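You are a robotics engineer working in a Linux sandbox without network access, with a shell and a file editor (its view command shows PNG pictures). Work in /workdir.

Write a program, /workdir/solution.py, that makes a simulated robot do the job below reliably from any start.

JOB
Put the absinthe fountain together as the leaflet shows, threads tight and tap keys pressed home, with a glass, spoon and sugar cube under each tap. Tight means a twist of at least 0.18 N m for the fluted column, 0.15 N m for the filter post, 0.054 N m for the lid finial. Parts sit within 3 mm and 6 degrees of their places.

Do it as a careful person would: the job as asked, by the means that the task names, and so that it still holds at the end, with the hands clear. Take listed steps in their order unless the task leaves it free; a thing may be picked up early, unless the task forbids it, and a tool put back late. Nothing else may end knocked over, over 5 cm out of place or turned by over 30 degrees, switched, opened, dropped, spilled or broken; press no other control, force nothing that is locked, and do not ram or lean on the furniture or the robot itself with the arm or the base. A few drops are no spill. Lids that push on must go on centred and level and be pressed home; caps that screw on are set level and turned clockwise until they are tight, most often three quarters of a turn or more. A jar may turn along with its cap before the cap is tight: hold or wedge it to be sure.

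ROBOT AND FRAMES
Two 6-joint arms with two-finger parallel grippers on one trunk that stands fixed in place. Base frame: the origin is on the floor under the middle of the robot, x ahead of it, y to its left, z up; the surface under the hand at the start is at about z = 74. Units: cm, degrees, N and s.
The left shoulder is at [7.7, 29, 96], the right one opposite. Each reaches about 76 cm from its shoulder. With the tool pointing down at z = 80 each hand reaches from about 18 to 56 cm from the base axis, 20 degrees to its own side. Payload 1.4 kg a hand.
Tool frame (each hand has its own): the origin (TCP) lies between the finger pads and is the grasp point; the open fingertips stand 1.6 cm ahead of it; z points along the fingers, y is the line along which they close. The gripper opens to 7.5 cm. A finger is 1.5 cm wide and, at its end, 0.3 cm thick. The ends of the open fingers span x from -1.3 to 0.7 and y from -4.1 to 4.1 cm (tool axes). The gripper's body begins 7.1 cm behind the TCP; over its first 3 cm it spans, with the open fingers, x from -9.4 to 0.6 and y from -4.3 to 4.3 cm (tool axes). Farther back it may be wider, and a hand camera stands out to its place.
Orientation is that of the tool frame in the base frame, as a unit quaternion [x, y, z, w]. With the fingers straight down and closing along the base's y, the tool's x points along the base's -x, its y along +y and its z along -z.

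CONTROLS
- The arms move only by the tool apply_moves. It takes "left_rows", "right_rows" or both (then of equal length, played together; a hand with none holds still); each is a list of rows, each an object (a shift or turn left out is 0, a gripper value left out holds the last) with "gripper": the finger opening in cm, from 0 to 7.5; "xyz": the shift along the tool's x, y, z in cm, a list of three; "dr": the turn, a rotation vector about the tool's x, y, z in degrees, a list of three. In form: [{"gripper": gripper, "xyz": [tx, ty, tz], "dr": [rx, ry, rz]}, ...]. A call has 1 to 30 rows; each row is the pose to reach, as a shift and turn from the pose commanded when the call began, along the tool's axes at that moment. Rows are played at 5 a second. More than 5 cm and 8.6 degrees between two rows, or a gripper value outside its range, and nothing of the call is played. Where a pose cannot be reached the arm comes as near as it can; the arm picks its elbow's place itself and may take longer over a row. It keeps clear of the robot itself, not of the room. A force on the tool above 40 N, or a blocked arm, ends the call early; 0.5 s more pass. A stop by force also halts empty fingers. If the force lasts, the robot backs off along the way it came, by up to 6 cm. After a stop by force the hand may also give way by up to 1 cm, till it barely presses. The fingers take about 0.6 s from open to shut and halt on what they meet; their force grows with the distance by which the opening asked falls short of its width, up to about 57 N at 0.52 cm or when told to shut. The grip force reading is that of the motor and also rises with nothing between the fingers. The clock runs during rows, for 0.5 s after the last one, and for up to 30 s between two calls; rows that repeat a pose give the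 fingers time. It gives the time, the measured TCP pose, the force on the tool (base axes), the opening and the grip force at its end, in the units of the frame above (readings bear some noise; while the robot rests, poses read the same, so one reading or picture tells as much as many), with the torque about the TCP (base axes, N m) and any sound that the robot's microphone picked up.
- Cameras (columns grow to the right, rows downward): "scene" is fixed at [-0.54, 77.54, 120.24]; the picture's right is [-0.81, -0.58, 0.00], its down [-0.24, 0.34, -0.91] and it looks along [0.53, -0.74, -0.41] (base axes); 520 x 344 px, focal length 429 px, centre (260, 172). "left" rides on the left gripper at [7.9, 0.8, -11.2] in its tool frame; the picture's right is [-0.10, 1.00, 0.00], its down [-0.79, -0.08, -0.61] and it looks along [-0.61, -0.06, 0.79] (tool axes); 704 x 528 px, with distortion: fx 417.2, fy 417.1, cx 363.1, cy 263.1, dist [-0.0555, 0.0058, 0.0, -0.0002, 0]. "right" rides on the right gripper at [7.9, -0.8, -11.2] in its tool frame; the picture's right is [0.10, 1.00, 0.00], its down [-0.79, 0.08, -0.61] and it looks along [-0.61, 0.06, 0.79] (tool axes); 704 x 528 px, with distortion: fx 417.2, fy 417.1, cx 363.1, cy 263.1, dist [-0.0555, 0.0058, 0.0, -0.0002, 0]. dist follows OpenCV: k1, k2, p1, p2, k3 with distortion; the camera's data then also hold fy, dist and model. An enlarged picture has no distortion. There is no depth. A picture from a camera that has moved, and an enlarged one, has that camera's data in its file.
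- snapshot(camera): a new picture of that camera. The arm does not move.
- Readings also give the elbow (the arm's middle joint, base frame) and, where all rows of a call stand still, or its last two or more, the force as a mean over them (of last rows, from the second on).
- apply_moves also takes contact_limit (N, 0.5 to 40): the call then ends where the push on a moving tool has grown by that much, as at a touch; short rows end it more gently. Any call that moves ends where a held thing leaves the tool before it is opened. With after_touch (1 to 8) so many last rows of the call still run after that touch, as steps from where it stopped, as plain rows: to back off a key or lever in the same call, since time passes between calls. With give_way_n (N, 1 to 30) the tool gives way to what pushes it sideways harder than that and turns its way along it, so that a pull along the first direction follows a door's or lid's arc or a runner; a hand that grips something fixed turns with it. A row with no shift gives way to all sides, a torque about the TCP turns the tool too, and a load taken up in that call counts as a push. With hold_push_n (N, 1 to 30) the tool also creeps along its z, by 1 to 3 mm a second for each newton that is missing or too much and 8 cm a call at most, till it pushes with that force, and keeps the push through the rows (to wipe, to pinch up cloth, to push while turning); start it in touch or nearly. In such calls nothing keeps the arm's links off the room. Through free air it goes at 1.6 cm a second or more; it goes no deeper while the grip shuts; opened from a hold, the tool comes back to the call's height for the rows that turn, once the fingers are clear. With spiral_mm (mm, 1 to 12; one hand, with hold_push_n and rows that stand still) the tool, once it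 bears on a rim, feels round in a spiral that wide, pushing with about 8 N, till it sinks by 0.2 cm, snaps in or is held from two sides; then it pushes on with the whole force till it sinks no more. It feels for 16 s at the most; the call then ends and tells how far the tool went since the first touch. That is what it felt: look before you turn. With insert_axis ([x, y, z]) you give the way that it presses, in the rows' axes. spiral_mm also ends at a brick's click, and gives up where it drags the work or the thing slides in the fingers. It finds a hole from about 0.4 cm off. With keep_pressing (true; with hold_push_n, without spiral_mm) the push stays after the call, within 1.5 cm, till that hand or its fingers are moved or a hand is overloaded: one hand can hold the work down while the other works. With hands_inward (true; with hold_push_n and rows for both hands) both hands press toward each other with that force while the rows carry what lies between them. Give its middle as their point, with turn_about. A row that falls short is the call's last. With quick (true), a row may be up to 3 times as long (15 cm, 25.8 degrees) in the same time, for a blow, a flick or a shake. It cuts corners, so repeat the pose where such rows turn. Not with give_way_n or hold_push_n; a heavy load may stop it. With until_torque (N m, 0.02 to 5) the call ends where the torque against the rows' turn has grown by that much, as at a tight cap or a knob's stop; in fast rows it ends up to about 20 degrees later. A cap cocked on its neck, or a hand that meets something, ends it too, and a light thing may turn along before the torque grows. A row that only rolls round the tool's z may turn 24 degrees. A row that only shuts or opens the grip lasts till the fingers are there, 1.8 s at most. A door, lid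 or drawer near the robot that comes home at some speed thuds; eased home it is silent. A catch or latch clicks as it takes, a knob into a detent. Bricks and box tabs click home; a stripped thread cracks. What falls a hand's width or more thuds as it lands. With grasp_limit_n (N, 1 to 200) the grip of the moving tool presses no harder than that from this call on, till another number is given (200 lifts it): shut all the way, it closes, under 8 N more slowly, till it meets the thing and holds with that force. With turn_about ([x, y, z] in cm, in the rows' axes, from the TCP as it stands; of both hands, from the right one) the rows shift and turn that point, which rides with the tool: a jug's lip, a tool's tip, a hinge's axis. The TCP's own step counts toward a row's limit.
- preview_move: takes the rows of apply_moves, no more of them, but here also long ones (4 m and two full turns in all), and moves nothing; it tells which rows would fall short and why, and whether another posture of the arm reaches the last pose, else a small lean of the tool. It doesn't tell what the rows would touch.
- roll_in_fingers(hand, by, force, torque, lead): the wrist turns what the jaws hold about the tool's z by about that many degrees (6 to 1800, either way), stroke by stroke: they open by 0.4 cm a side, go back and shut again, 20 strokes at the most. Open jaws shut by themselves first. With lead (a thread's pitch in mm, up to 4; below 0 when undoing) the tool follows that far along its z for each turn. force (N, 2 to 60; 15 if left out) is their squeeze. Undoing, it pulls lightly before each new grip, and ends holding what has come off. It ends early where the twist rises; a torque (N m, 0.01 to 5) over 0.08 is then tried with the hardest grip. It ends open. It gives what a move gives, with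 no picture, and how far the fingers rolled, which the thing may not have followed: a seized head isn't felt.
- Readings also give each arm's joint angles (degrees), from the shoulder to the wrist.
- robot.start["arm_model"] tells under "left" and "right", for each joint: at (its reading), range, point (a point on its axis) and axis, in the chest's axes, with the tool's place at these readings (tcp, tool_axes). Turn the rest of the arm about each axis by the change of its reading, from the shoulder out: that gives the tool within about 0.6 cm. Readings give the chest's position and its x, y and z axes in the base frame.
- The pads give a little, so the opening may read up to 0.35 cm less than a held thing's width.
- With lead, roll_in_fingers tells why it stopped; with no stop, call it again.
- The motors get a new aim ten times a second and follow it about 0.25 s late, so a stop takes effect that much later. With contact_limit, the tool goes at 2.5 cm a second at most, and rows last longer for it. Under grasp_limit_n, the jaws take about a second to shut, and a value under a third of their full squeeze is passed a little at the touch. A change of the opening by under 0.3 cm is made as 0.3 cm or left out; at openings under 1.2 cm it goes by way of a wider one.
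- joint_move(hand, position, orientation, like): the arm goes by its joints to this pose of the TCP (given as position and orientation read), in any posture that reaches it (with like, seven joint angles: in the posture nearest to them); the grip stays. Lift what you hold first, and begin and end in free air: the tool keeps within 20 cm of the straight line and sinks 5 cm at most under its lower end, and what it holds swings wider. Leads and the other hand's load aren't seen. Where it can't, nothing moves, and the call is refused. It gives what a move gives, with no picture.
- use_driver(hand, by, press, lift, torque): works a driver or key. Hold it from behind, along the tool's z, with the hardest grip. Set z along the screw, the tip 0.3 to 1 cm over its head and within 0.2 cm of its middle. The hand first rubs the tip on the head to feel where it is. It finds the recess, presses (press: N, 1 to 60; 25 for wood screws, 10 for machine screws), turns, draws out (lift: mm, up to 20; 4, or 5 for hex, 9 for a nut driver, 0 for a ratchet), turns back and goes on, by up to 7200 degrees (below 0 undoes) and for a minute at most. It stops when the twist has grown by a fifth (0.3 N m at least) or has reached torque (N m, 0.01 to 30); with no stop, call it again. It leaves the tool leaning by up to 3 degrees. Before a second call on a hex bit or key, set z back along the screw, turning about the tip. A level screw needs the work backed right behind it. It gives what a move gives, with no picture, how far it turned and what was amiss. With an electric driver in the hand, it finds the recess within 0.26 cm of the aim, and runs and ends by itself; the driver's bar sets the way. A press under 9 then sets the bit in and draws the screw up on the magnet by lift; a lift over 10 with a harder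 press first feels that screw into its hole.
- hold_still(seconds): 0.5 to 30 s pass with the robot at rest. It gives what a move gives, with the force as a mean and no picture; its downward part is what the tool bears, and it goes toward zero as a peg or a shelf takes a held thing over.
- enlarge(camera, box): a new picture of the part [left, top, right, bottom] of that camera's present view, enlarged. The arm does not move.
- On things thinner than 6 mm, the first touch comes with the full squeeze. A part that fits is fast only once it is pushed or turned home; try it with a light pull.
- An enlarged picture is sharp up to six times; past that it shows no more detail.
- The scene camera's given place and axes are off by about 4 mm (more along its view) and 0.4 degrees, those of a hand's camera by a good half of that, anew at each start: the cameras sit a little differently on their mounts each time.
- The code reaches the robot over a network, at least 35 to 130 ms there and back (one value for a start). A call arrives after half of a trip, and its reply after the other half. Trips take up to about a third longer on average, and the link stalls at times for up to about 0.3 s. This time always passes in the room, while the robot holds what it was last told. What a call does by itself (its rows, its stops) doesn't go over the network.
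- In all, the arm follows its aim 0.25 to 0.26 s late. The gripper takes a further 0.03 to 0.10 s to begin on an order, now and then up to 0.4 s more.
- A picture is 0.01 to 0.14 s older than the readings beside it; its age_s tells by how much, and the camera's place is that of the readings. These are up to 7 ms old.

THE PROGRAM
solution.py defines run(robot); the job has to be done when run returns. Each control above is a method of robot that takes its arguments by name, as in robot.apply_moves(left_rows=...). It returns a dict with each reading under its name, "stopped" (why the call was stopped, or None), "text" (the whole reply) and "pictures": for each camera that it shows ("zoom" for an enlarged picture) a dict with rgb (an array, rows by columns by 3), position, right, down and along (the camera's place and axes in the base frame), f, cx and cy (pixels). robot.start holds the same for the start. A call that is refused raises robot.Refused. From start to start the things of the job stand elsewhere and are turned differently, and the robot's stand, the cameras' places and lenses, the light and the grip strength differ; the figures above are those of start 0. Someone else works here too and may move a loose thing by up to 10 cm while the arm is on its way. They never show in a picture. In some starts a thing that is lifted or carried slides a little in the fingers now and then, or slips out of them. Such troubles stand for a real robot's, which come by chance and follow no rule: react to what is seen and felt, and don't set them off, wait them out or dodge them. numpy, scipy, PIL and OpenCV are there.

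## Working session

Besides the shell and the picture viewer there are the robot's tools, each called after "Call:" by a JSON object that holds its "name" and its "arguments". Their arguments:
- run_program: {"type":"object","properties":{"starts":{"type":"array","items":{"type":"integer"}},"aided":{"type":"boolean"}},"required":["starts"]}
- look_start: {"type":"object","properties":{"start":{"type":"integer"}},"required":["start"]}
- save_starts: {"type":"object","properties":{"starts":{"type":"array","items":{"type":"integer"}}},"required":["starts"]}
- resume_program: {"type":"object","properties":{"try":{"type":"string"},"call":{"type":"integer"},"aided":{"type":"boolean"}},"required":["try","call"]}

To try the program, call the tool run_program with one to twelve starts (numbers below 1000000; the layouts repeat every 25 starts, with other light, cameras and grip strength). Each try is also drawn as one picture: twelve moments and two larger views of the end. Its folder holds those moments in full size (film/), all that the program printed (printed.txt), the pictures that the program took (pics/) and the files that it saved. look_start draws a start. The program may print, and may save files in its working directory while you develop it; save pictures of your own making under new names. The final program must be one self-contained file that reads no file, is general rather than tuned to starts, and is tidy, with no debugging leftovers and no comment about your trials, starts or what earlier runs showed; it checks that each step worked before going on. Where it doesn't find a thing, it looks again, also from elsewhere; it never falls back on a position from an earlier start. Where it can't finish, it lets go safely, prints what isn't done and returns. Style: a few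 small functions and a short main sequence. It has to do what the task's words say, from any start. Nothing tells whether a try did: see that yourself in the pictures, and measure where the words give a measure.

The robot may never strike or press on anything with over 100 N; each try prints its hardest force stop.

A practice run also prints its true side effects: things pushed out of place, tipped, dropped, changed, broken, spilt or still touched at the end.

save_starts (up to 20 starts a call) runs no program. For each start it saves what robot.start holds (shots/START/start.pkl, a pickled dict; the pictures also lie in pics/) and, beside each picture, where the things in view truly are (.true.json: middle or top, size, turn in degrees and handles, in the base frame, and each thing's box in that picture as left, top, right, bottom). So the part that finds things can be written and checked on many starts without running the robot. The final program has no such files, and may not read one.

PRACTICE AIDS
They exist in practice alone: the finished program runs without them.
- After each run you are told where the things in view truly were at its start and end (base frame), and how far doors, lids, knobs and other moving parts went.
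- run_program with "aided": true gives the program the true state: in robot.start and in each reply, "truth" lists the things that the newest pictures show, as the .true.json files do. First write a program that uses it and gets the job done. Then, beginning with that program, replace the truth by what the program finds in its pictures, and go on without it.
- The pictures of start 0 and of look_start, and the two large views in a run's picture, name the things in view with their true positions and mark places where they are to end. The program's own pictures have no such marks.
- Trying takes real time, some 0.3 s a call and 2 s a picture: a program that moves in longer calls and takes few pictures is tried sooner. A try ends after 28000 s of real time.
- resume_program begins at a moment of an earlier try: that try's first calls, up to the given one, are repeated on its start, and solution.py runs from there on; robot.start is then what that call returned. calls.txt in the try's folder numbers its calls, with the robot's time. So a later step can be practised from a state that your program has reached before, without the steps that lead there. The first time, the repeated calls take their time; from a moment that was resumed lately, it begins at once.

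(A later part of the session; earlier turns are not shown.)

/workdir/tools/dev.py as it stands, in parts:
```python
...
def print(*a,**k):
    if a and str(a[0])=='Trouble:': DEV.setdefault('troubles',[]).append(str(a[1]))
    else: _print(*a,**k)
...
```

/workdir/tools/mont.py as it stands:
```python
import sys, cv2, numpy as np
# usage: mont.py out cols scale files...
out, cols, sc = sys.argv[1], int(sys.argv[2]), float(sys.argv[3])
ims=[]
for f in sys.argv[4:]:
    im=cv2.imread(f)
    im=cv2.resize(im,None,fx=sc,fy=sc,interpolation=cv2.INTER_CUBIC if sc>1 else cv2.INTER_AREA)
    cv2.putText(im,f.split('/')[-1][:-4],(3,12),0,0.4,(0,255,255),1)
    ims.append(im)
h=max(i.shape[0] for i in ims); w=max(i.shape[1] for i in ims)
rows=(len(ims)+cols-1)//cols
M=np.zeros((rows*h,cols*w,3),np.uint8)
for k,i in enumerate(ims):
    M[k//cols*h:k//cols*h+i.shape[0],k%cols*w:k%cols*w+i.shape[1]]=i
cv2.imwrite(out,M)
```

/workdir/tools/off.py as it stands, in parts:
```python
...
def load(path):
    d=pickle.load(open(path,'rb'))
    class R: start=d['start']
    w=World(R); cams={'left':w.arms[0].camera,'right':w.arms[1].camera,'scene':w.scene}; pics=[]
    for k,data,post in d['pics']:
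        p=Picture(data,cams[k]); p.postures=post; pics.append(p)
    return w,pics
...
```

```bash
cd /workdir; ls runs/048_start20/pics | head -30; ls runs/048_start20/pics | wc -l; head -5 runs/048_start20/calls.txt | cut -c1-250; cat tools/dev.py | head -60; ls shots | tr '\n' ' '
```

```text
000_left.json
000_left.png
000_right.json
000_right.png
000_scene.json
000_scene.png
010_left.json
010_left.png
012_left.json
012_left.png
015_left.json
015_left.png
017_left.json
017_left.png
020_left.json
020_left.png
022_left.json
022_left.png
025_left.json
025_left.png
027_left.json
027_left.png
030_left.json
030_left.png
032_left.json
032_left.png
036_right.json
036_right.png
039_right.json
039_right.png
412
1 1.8 s apply_moves
2 3.6 s apply_moves
3 4.4 s apply_moves
4 6.6 s apply_moves
5 7.4 s apply_moves
exec(open('/workdir/tools/lib.py').read())
import traceback, io
DEV=dict(calls=0,pics=0,log=None,t0=time.time(),rt=0,truth=None,save=True,last=None,names=[],yaws={})
def log(*a):
    if DEV['log'] is None: DEV['log']=open('log.txt','w')
    print('[%d]'%DEV['calls'],*a,file=DEV['log'],flush=True)
class Rec:
    def __init__(s,robot): s.r=robot; s.start=robot.start; s.Refused=robot.Refused
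    def __getattr__(s,n):
        def f(**k):
            t=time.time()
            try: r=getattr(s.r,n)(**k)
            finally: DEV['calls']+=1; DEV['rt']+=time.time()-t
            if 'truth' in r: DEV['truth']=r['truth']['things'] if isinstance(r['truth'],dict) else r['truth']
            if 'truth' in r:
                y={t['name'].split()[-1]:t['yaw'] for t in DEV['truth'] if t['centre'][2]>86.3 and t['name'].split()[-1] in('column','crosspiece','lid','post','finial') or 'plinth' in t['name']}
                ch={k:v for k,v in y.items() if DEV.setdefault('yaws',{}).get(k)!=v}; DEV['yaws'].update(y)
                if ch: log('YAW',ch)
            if 'until_torque' in k: log('TORQUE',[(a,r[a+'_torque'][2]) for a in('left','right') if a+'_rows' in k],r['stopped'])
            if n in('snapshot','enlarge'):
                DEV['pics']+=1
            else:
                DEV['last']=r
                for line in r['text'].splitlines():
                    if any(w in line.lower() for w in('sound','heard','click','thud','crack','stopp','out of reach','leant')): log('TEXT',line)
            return r
        return f
class Pick(pickle.Pickler):
    def persistent_id(s,o):
        if isinstance(o,Shape): return ([k for k,v in SHAPES.items() if v is o]+['none'])[0]
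        if isinstance(o,Rec): return 'robot'
class Unp(pickle.Unpickler):
    def persistent_load(s,k): return s.robot if k=='robot' else SHAPES.get(k)
    def find_class(s,m,n): return globals()[n] if n in ('World','Arm','Body','Joints','Filter','Picture','Place','Hold','Hull','Move') else super().find_class(m,n)
def checkpoint(w,name):
    import types
    m=sys.modules.setdefault(World.__module__,types.ModuleType(World.__module__))
    for c in(World,Arm,Body,Joints,Filter,Picture,Place,Hold,Hull,Move): setattr(m,c.__name__,c)
    key=tuple(round(float(v),2) for a in('left','right') for v in DEV['last'][a+'_position'])
    with open('ck_%s_%d.pkl'%(name,DEV['calls']),'wb') as f: pickle.dump((key,DEV['calls'],DEV['last']['time_s']),f); Pick(f).dump(w)
    log('CHECKPOINT',name)
def patch(w):
    w.edge=getattr(w,'edge',27); w.wary=False; w.cameras=[w.scene]+[a.camera for a in w.arms]
    for a in w.arms: a.state=(a.tool.read,a.opening); a.trimmed=getattr(a,'trimmed',a.tool.angles)
    for t in w.things: t.home=getattr(t,'home',t.pose)
    for t in w.things: t.steps=getattr(t,'steps',0)
    if not hasattr(w,'parts'):
        for t in w.things: t.mishaps=0
        for a in w.arms: a.hold=None
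        w.parts=[t for k,*_ in LEAFLET for t in sorted(w.things,key=lambda t:(t in w.loose,w.loose.index(t) if t in w.loose else 0)) if t.kind==k]
    return w
def resume(robot):
    key=np.array([v for a in('left','right') for v in robot.start.get(a+'_position',[0]*3)])
    for p in sorted(glob.glob('/workdir/runs/*/ck_*.pkl'),reverse=True):
        with open(p,'rb') as f:
            k,n,t=pickle.load(f)
            if abs(key-k).max()<.05:
                u=Unp(f); u.robot=robot; w=patch(u.load()); DEV['calls']=n; DEV['last']=robot.start; print('resumed',p[14:]); return w
    raise SystemExit('no checkpoint')
def mark(w,name):
0 1 10 11 12 13 14 15 16 17 18 19 2 3 4 5 6 7 8 9 
```

Call:
{"name": "save_starts", "arguments": {"starts": [20,21,22,23,24]}}

```text
shots/20: start.pkl, pics/000_scene.true.json, pics/000_right.true.json, pics/000_left.true.json
shots/21: start.pkl, pics/000_scene.true.json, pics/000_right.true.json, pics/000_left.true.json
shots/22: start.pkl, pics/000_scene.true.json, pics/000_right.true.json, pics/000_left.true.json
shots/23: start.pkl, pics/000_scene.true.json, pics/000_right.true.json, pics/000_left.true.json
shots/24: start.pkl, pics/000_scene.true.json, pics/000_right.true.json, pics/000_left.true.json
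```

```bash
cd /workdir; python3 - <<'E'
import json,glob
for s in (20,):
  seen={}
  for f in glob.glob(f'shots/{s}/pics/*.true.json'):
    d=json.load(open(f)); d=d['things'] if isinstance(d,dict) else d
    for t in d: seen[(t['name'],tuple(t['centre']))]=t.get('yaw')
  for k in sorted(seen): print(s,k,seen[k])
E
ls runs/048_start20/film runs/048_start23/film; ls runs/048_start20/pics | grep png | sed -n 4,45p | tr '\n' ' '
```

```text
20 ('absinthe glass', (50.2, -43.1, 79.2)) -41.0
20 ('absinthe glass', (61.6, -32.6, 79.2)) -166.0
20 ('bell foot', (44.9, 13.3, 75.1)) 9.0
20 ('domed lid', (50.4, 24.2, 76.2)) 176.0
20 ('fluted column', (35.6, 28.4, 84.6)) -87.0
20 ('fountain bowl', (63.7, 16.1, 78.5)) 106.0
20 ('green knop', (42.4, 5.6, 74.8)) 91.0
20 ('marble plinth', (52.4, -7.0, 76.5)) -92.0
20 ('pewter saucer', (49.5, -31.5, 74.7)) -98.0
20 ('pewter saucer', (64.7, -19.6, 74.7)) -69.0
20 ('rubber gasket', (42.1, -14.4, 75.6)) -78.0
20 ('slotted spoon', (35.8, -40.0, 75.6)) -99.0
20 ('slotted spoon', (41.2, -40.8, 75.6)) -99.0
20 ('sugar cube', (37.4, -24.0, 74.7)) 168.0
20 ('sugar cube', (64.9, -39.8, 74.7)) -139.0
20 ('tap crosspiece', (33.8, -10.4, 75.5)) -97.0
runs/048_start20/film:
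00_0s.png
01_42s.png
02_80s.png
03_127s.png
04_187s.png
05_258s.png
06_374s.png
07_526s.png
08_719s.png
09_848s.png
10_999s.png
11_1108s.png

runs/048_start23/film:
00_0s.png
01_84s.png
02_176s.png
03_359s.png
04_683s.png
05_1063s.png
06_1318s.png
07_1810s.png
08_2485s.png
09_3224s.png
10_3577s.png
11_4054s.png
010_left.png 012_left.png 015_left.png 017_left.png 020_left.png 022_left.png 025_left.png 027_left.png 030_left.png 032_left.png 036_right.png 039_right.png 041_right.png 044_right.png 046_right.png 049_right.png 051_right.png 054_right.png 058_right.png 061_right.png 062_zoom.png 067_zoom.png 069_zoom.png 072_zoom.png 077_zoom.png 080_zoom.png 084_zoom.png 088_zoom.png 091_zoom.png 094_zoom.png 095_zoom.png 097_zoom.png 098_zoom.png 099_zoom.png 100_zoom.png 101_zoom.png 102_zoom.png 103_zoom.png 104_zoom.png 105_zoom.png 107_zoom.png 108_zoom.png 
```

```bash
cd /workdir; P=runs/048_start20/pics; python3 tools/mont.py tmp/m.png 3 0.7 $P/010_left.png $P/015_left.png $P/017_left.png $P/020_left.png $P/022_left.png $P/036_right.png $P/067_zoom.png $P/069_zoom.png $P/072_zoom.png  $P/077_zoom.png $P/080_zoom.png $P/088_zoom.png
```

```text
(no output)
```

View /workdir/tmp/m.png

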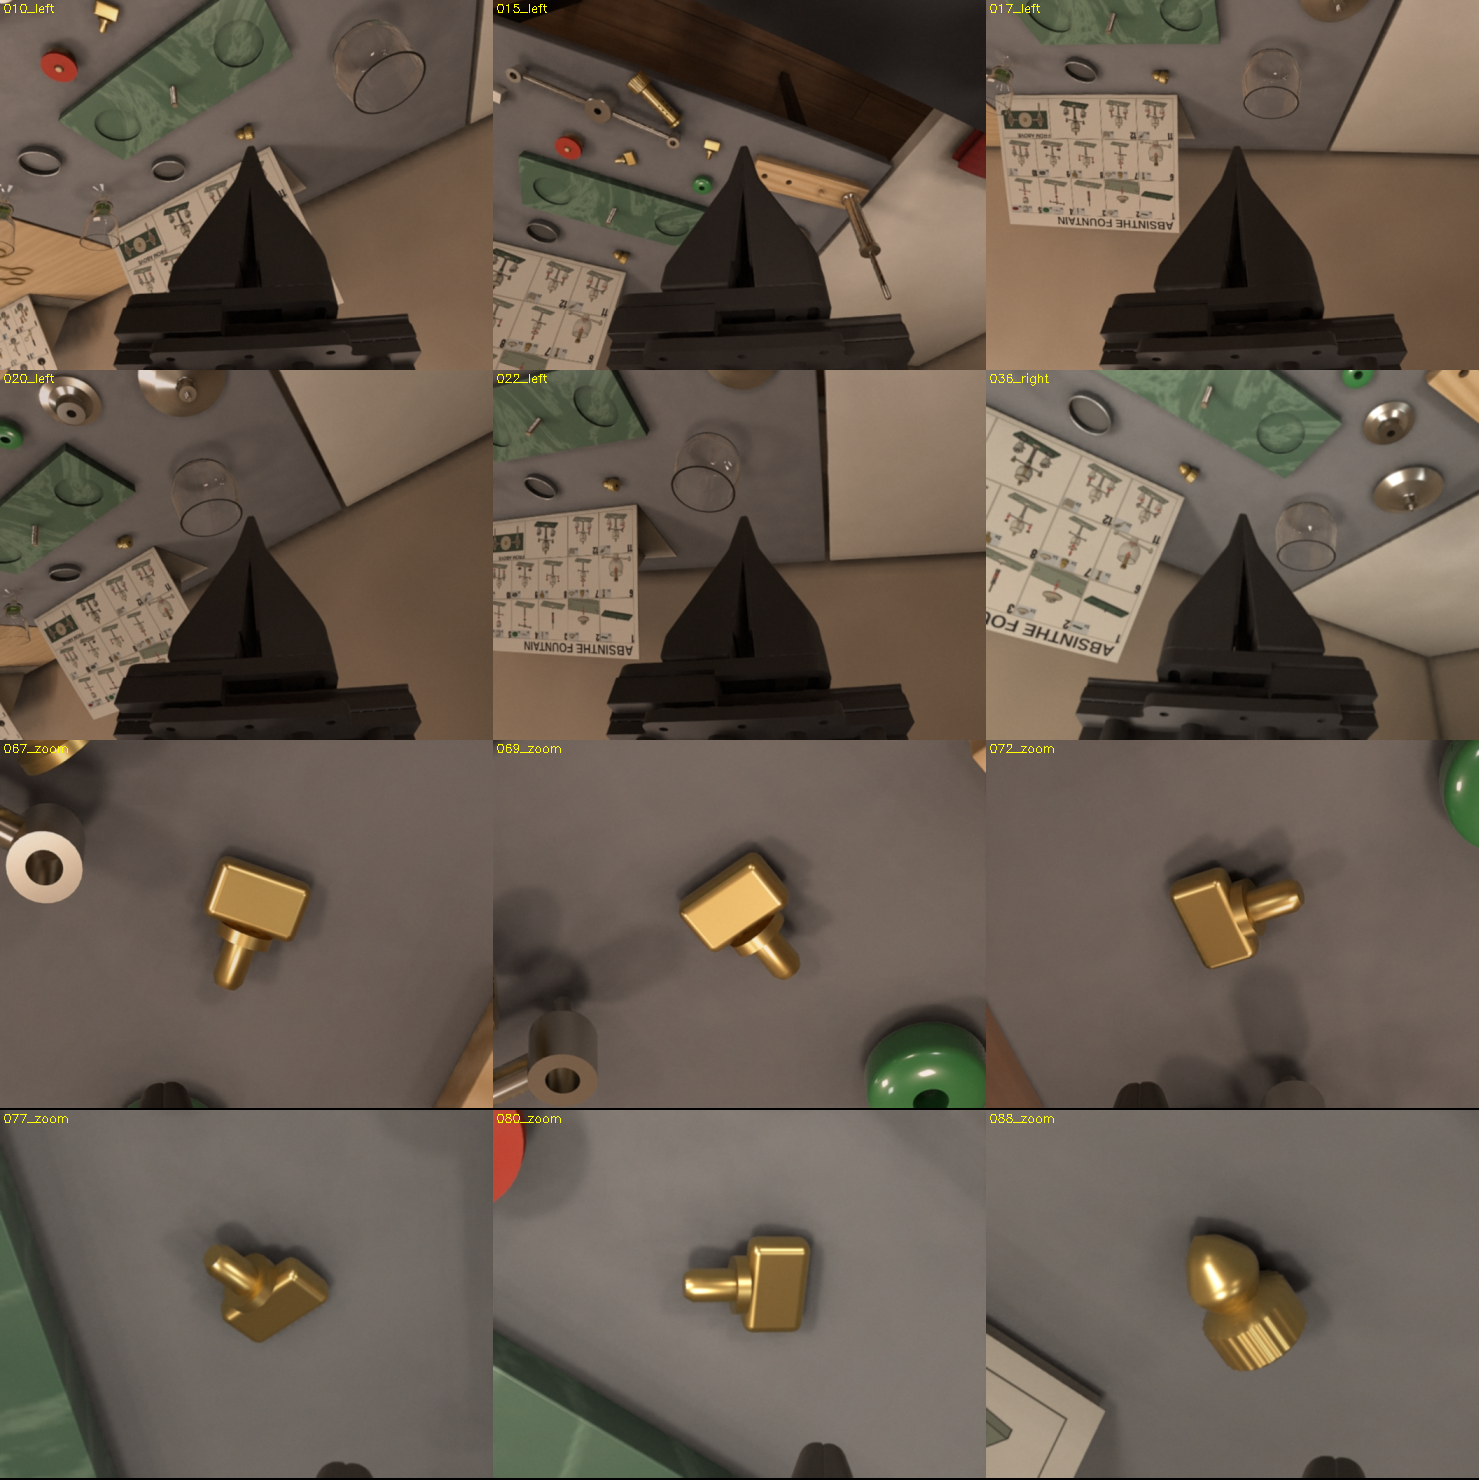

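```bash
cd /workdir; cat runs/048_start23/printed.txt | head -20; awk '{print $1,$2,$4}' runs/048_start23/calls.txt | awk '$2>2900 && $2<3500' | awk '{printf "%s:%s:%s ",$1,int($2),substr($3,1,1)}' | cut -c1-3500
```

```text
Trouble: a thing slipped from the fingers
Trouble: the post is not where it should be
Trouble: the post is not where it should be
Trouble: the post is not where it should be
Trouble: a thing slipped from the fingers
Trouble: the key may have rolled
Trouble: the arm fell short
Trouble: something holds the hand back
Trouble: the saucer is not where it should be
Trouble: missed the saucer
Trouble: the glass is not where it should be
Trouble: can't find the glass
Trouble: can't find the glass
Trouble: can't find the glass
Stopped: can't find the glass. Not done: glass, glass, spoon, spoon, sugar, sugar
1519:2901:a 1520:2902:a 1521:2903:a 1522:2903:e 1523:2903:e 1524:2904:a 1525:2905:a 1526:2906:a 1527:2906:e 1528:2906:e 1529:2908:a 1530:2909:a 1531:2910:a 1532:2911:a 1533:2913:a 1534:2913:e 1535:2913:e 1536:2915:a 1537:2918:a 1538:2920:a 1539:2924:a 1540:2929:a 1541:2929:e 1542:2929:e 1543:2929:e 1544:2929:e 1545:2929:e 1546:2930:a 1547:2935:a 1548:2938:a 1549:2942:a 1550:2948:a 1551:2948:e 1552:2955:a 1553:2959:a 1554:2959:e 1555:2962:a 1556:2962:e 1557:2967:a 1558:2967:e 1559:2971:a 1560:2971:e 1561:2976:a 1562:2981:a 1563:2981:e 1564:2986:a 1565:2991:a 1566:2991:e 1567:2996:a 1568:3000:a 1569:3000:e 1570:3004:a 1571:3010:a 1572:3010:e 1573:3016:a 1574:3020:a 1575:3020:e 1576:3024:a 1577:3028:a 1578:3028:e 1579:3030:a 1580:3030:s 1581:3033:a 1582:3033:s 1583:3038:a 1584:3038:s 1585:3041:a 1586:3041:s 1587:3044:a 1588:3044:s 1589:3046:a 1590:3047:s 1591:3053:a 1592:3053:s 1593:3054:a 1594:3055:s 1595:3059:a 1596:3063:a 1597:3063:s 1598:3066:a 1599:3066:s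 1600:3070:a 1601:3074:a 1602:3075:s 1603:3078:a 1604:3079:s 1605:3081:a 1606:3081:s 1607:3084:a 1608:3084:s 1609:3087:a 1610:3087:s 1611:3091:a 1612:3091:s 1613:3093:a 1614:3093:s 1615:3100:a 1616:3100:s 1617:3102:a 1618:3102:s 1619:3108:a 1620:3108:e 1621:3111:a 1622:3111:e 1623:3116:a 1624:3116:e 1625:3118:a 1626:3124:a 1627:3124:e 1628:3130:a 1629:3130:e 1630:3137:a 1631:3137:e 1632:3141:a 1633:3141:s 1634:3144:a 1635:3144:s 1636:3147:a 1637:3147:s 1638:3150:a 1639:3150:s 1640:3152:a 1641:3152:s 1642:3157:a 1643:3157:s 1644:3159:a 1645:3159:s 1646:3165:a 1647:3165:s 1648:3168:a 1649:3168:s 1650:3172:a 1651:3177:a 1652:3177:s 1653:3179:a 1654:3179:s 1655:3183:a 1656:3184:s 1657:3186:a 1658:3187:s 1659:3189:a 1660:3189:s 1661:3191:a 1662:3191:s 1663:3196:a 1664:3196:s 1665:3198:a 1666:3198:s 1667:3203:a 1668:3203:s 1669:3209:a 1670:3209:e 1671:3213:a 1672:3213:e 1673:3216:a 1674:3216:e 1675:3219:a 1676:3219:e 1677:3223:a 1678:3224:e 1679:3228:a 1680:3228:e 1681:3228:e 1682:3228:e 1683:3229:a 1684:3233:a 1685:3234:a 1686:3237:a 1687:3237:e 1688:3240:a 1689:3240:e 1690:3242:a 1691:3242:e 1692:3244:a 1693:3244:e 1694:3246:a 1695:3246:e 1696:3250:a 1697:3250:e 1698:3255:a 1699:3255:e 1700:3260:a 1701:3260:e 1702:3265:a 1703:3265:e 1704:3269:a 1705:3269:e 1706:3273:a 1707:3273:e 1708:3277:a 1709:3281:a 1710:3281:s 1711:3284:a 1712:3284:s 1713:3287:a 1714:3287:s 1715:3290:a 1716:3290:s 1717:3293:a 1718:3293:s 1719:3295:a 1720:3295:s 1721:3299:a 1722:3299:s 1723:3301:a 1724:3302:s 1725:3308:a 1726:3308:s 1727:3311:a 1728:3311:s 1729:3317:a 1730:3321:a 1731:3321:s 1732:3324:a 1733:3324:s 1734:3328:a 1735:3328:s 1736:3331:a 1737:3331:s 1738:3334:a 1739:3334:s 1740:3336:a 1741:3336:s 1742:3341:a 1743:3341:s 1744:3343:a 1745:3343:s 1746:3347:a 1747:3351:a 1748:3351:s 1749:3353:a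 1750:3353:s 1751:3359:a 1752:3359:e 1753:3362:a 1754:3363:e 1755:3365:a 1756:3365:e 1757:3369:a 1758:3369:e 1759:3373:a 1760:3374:e 1761:3376:a 1762:3381:a 1763:3381:e 1764:3386:a 1765:3386:s 1766:3388:a 1767:3389:s 1768:3392:a 1769:3392:s 1770:3395:a 1771:3395:s 1772:3398:a 1773:3398:s 1774:3401:a 1775:3401:s 1776:3405:a 1777:3405:s 1778:3408:a 1779:3408:s 1780:3414:a 1781:3414:s 1782:3417:a 1783:3417:s 1784:3421:a 1785:3426:a 1786:3426:s 1787:3431:a 1788:3431:s 1789:3433:a 1790:3433:s 1791:3436:a 1792:3436:s 1793:3438:a 1794:3438:s 1795:3443:a 1796:3443:s 1797:3445:a 1798:3445:s 1799:3450:a 1800:3454:a 1801:3454:s 1802:3457:a 1803:3457:s 1804:3463:a 1805:3463:e 1806:3467:a 1807:3467:e 1808:3471:a 1809:3471:e 1810:347
```

```bash
cd /workdir; P=runs/048_start23/pics; ls $P | grep png | sort -n | awk -F_ '$1>=1495 && $1<=1560' | tr '\n' ' '; python3 tools/mont.py tmp/m.png 5 0.45 $(ls $P | grep png | sort -n | awk -F_ -v P=$P '$1>=1500 && $1<=1560 {print P"/"$0}' | tail -25)
```

```text
1496_zoom.png 1498_zoom.png 1501_zoom.png 1502_zoom.png 1504_zoom.png 1511_zoom.png 1513_zoom.png 1514_zoom.png 1515_zoom.png 1519_zoom.png 1520_zoom.png 1526_zoom.png 1527_zoom.png 1531_zoom.png 1532_zoom.png 1538_zoom.png 1539_zoom.png 1542_zoom.png 1543_zoom.png 1545_zoom.png 1550_zoom.png 1553_zoom.png 1554_zoom.png 1555_zoom.png 
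```

View /workdir/tmp/m.png

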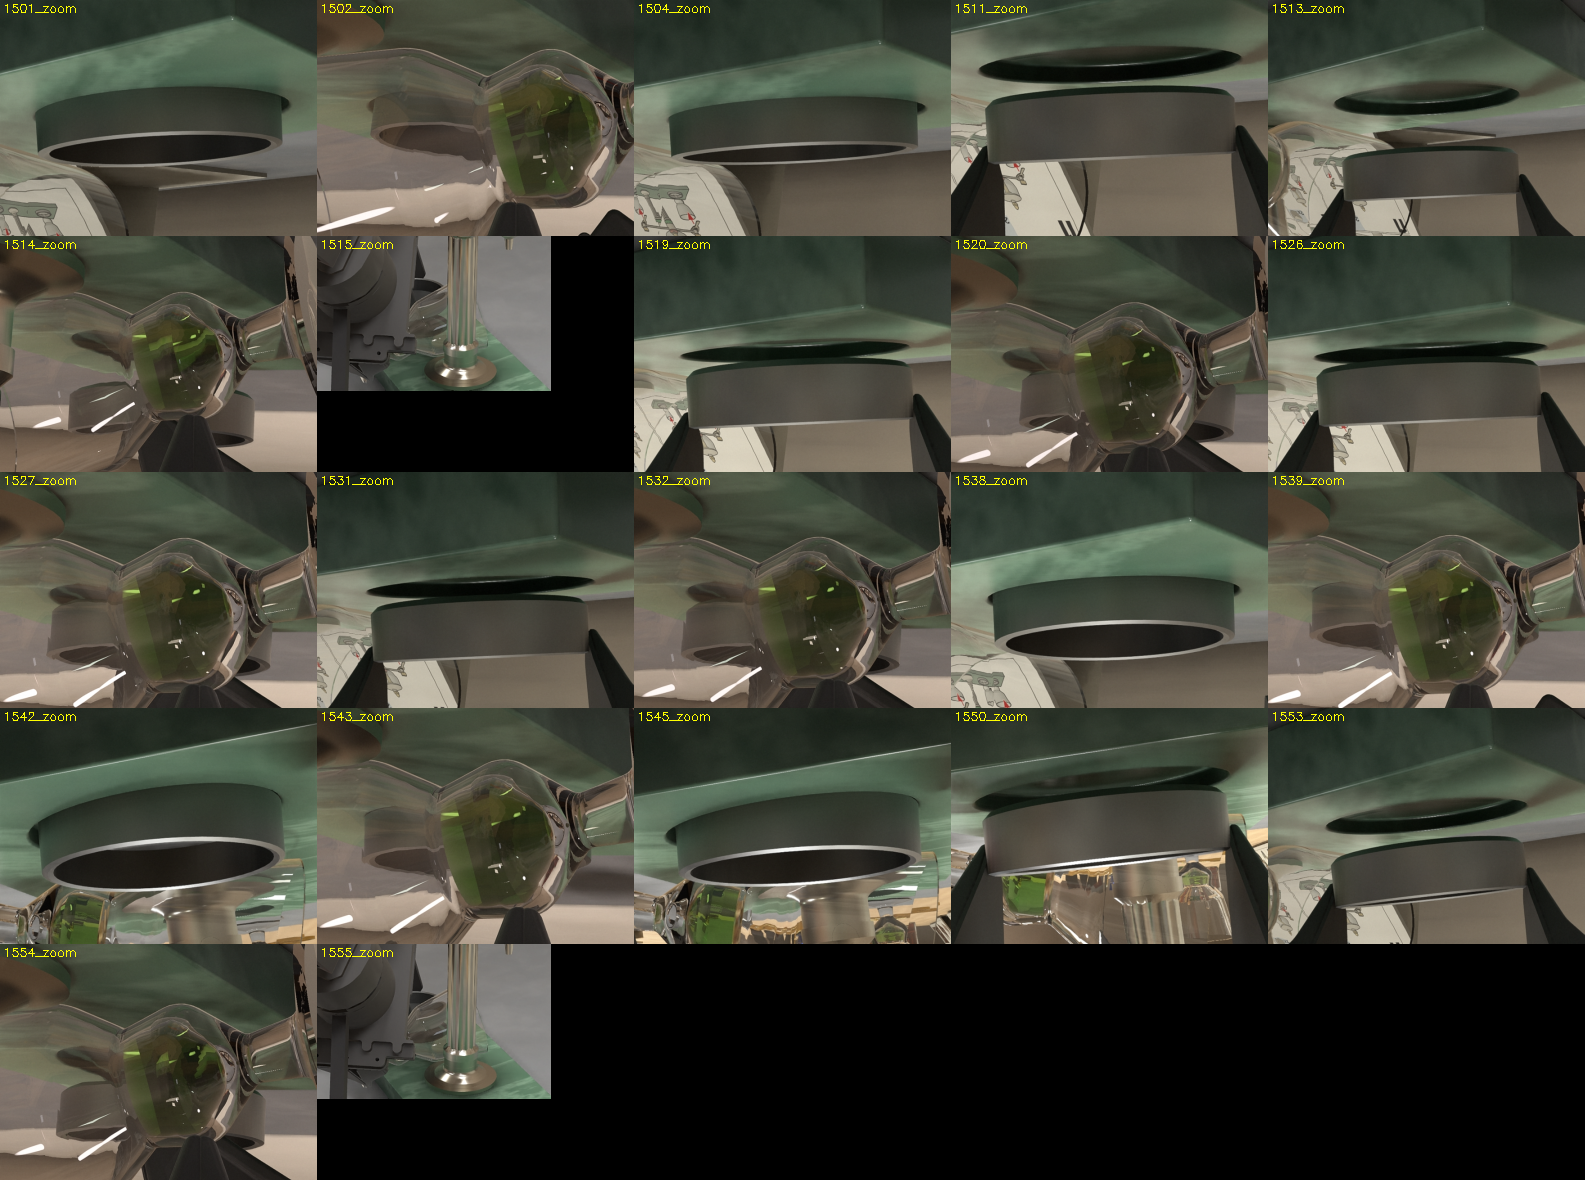

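```bash
cd /workdir; P=runs/048_start23/pics; python3 tools/mont.py tmp/m.png 7 0.33 $(ls $P | grep png | sort -n | awk -F_ -v P=$P '$1>=1290 && $1<=1500 {print P"/"$0}' | tail -84| awk 'NR%2==0')
```

```text
(no output)
```

View /workdir/tmp/m.png

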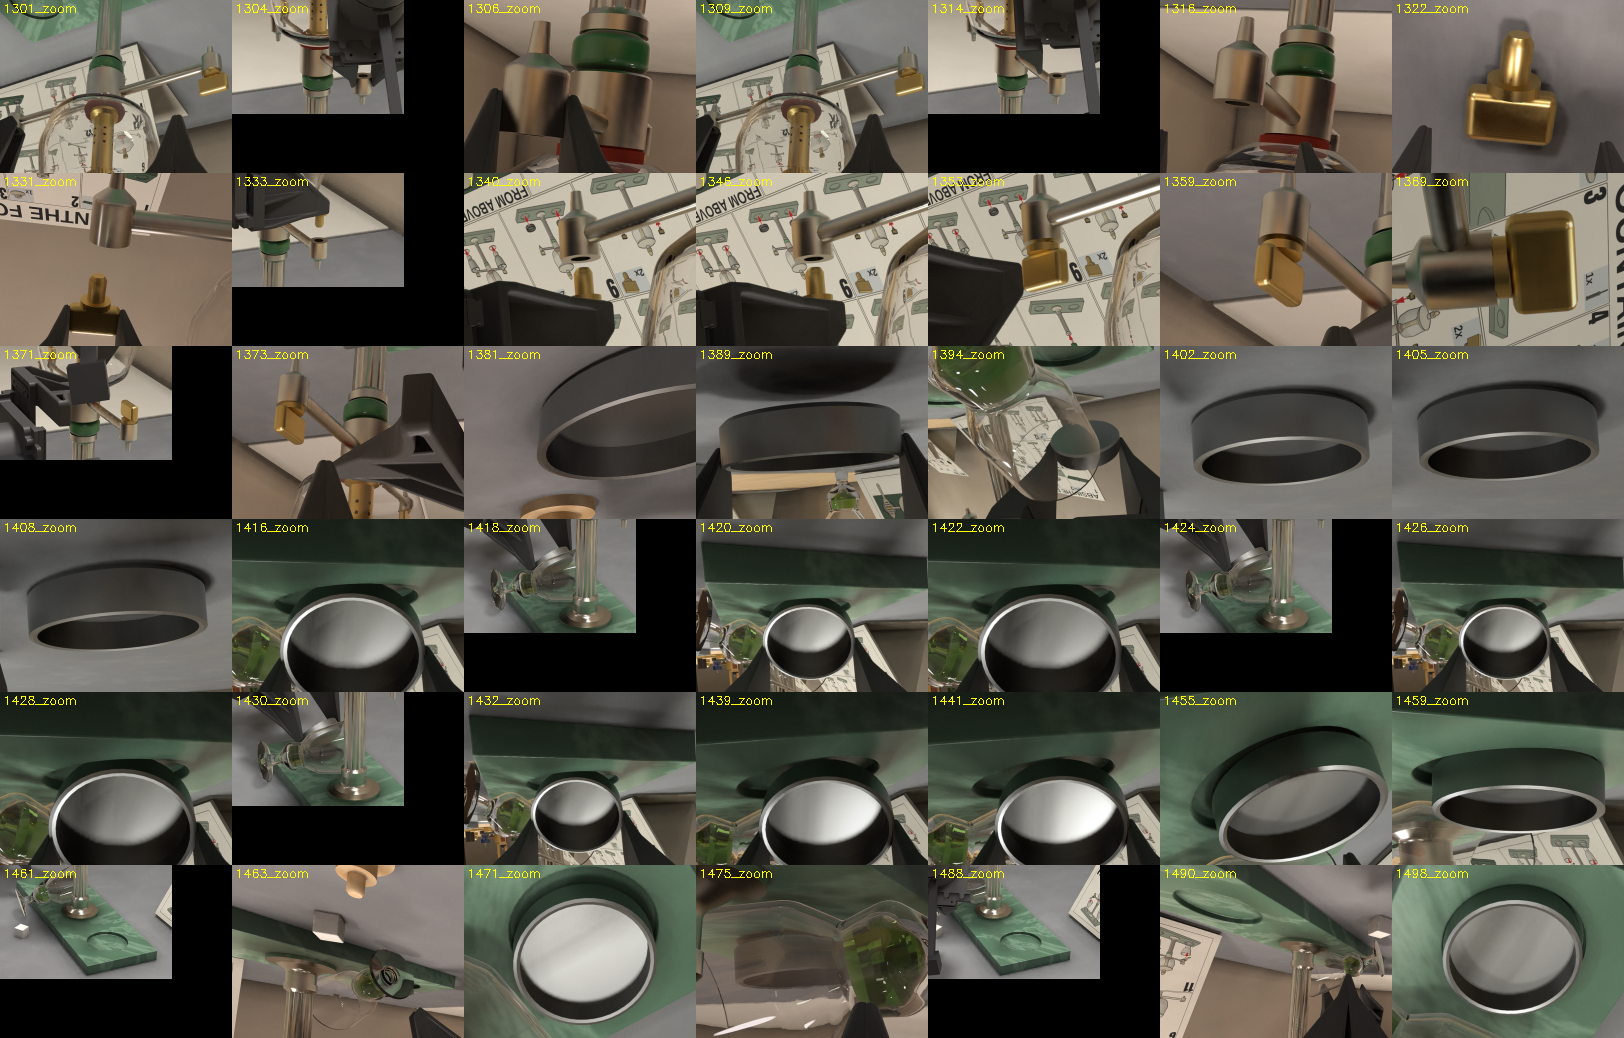

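```bash
cd /workdir; P=runs/048_start23; python3 tools/mont.py tmp/m.png 3 1 $P/film/05* $P/film/06* $P/film/07* $P/film/08* $P/pics/1389_zoom.png $P/pics/1393_zoom.png $P/pics/1394_zoom.png $P/pics/1395_zoom.png 2>&1 | tail -2; ls $P/pics | grep png | sort -n | awk -F_ '$1>=1375 && $1<=1416' | tr '\n' ' '
```

```text
1380_zoom.png 1381_zoom.png 1384_zoom.png 1389_zoom.png 1393_zoom.png 1394_zoom.png 1395_zoom.png 1402_zoom.png 1403_zoom.png 1405_zoom.png 1406_zoom.png 1408_zoom.png 1413_zoom.png 1416_zoom.png 
```

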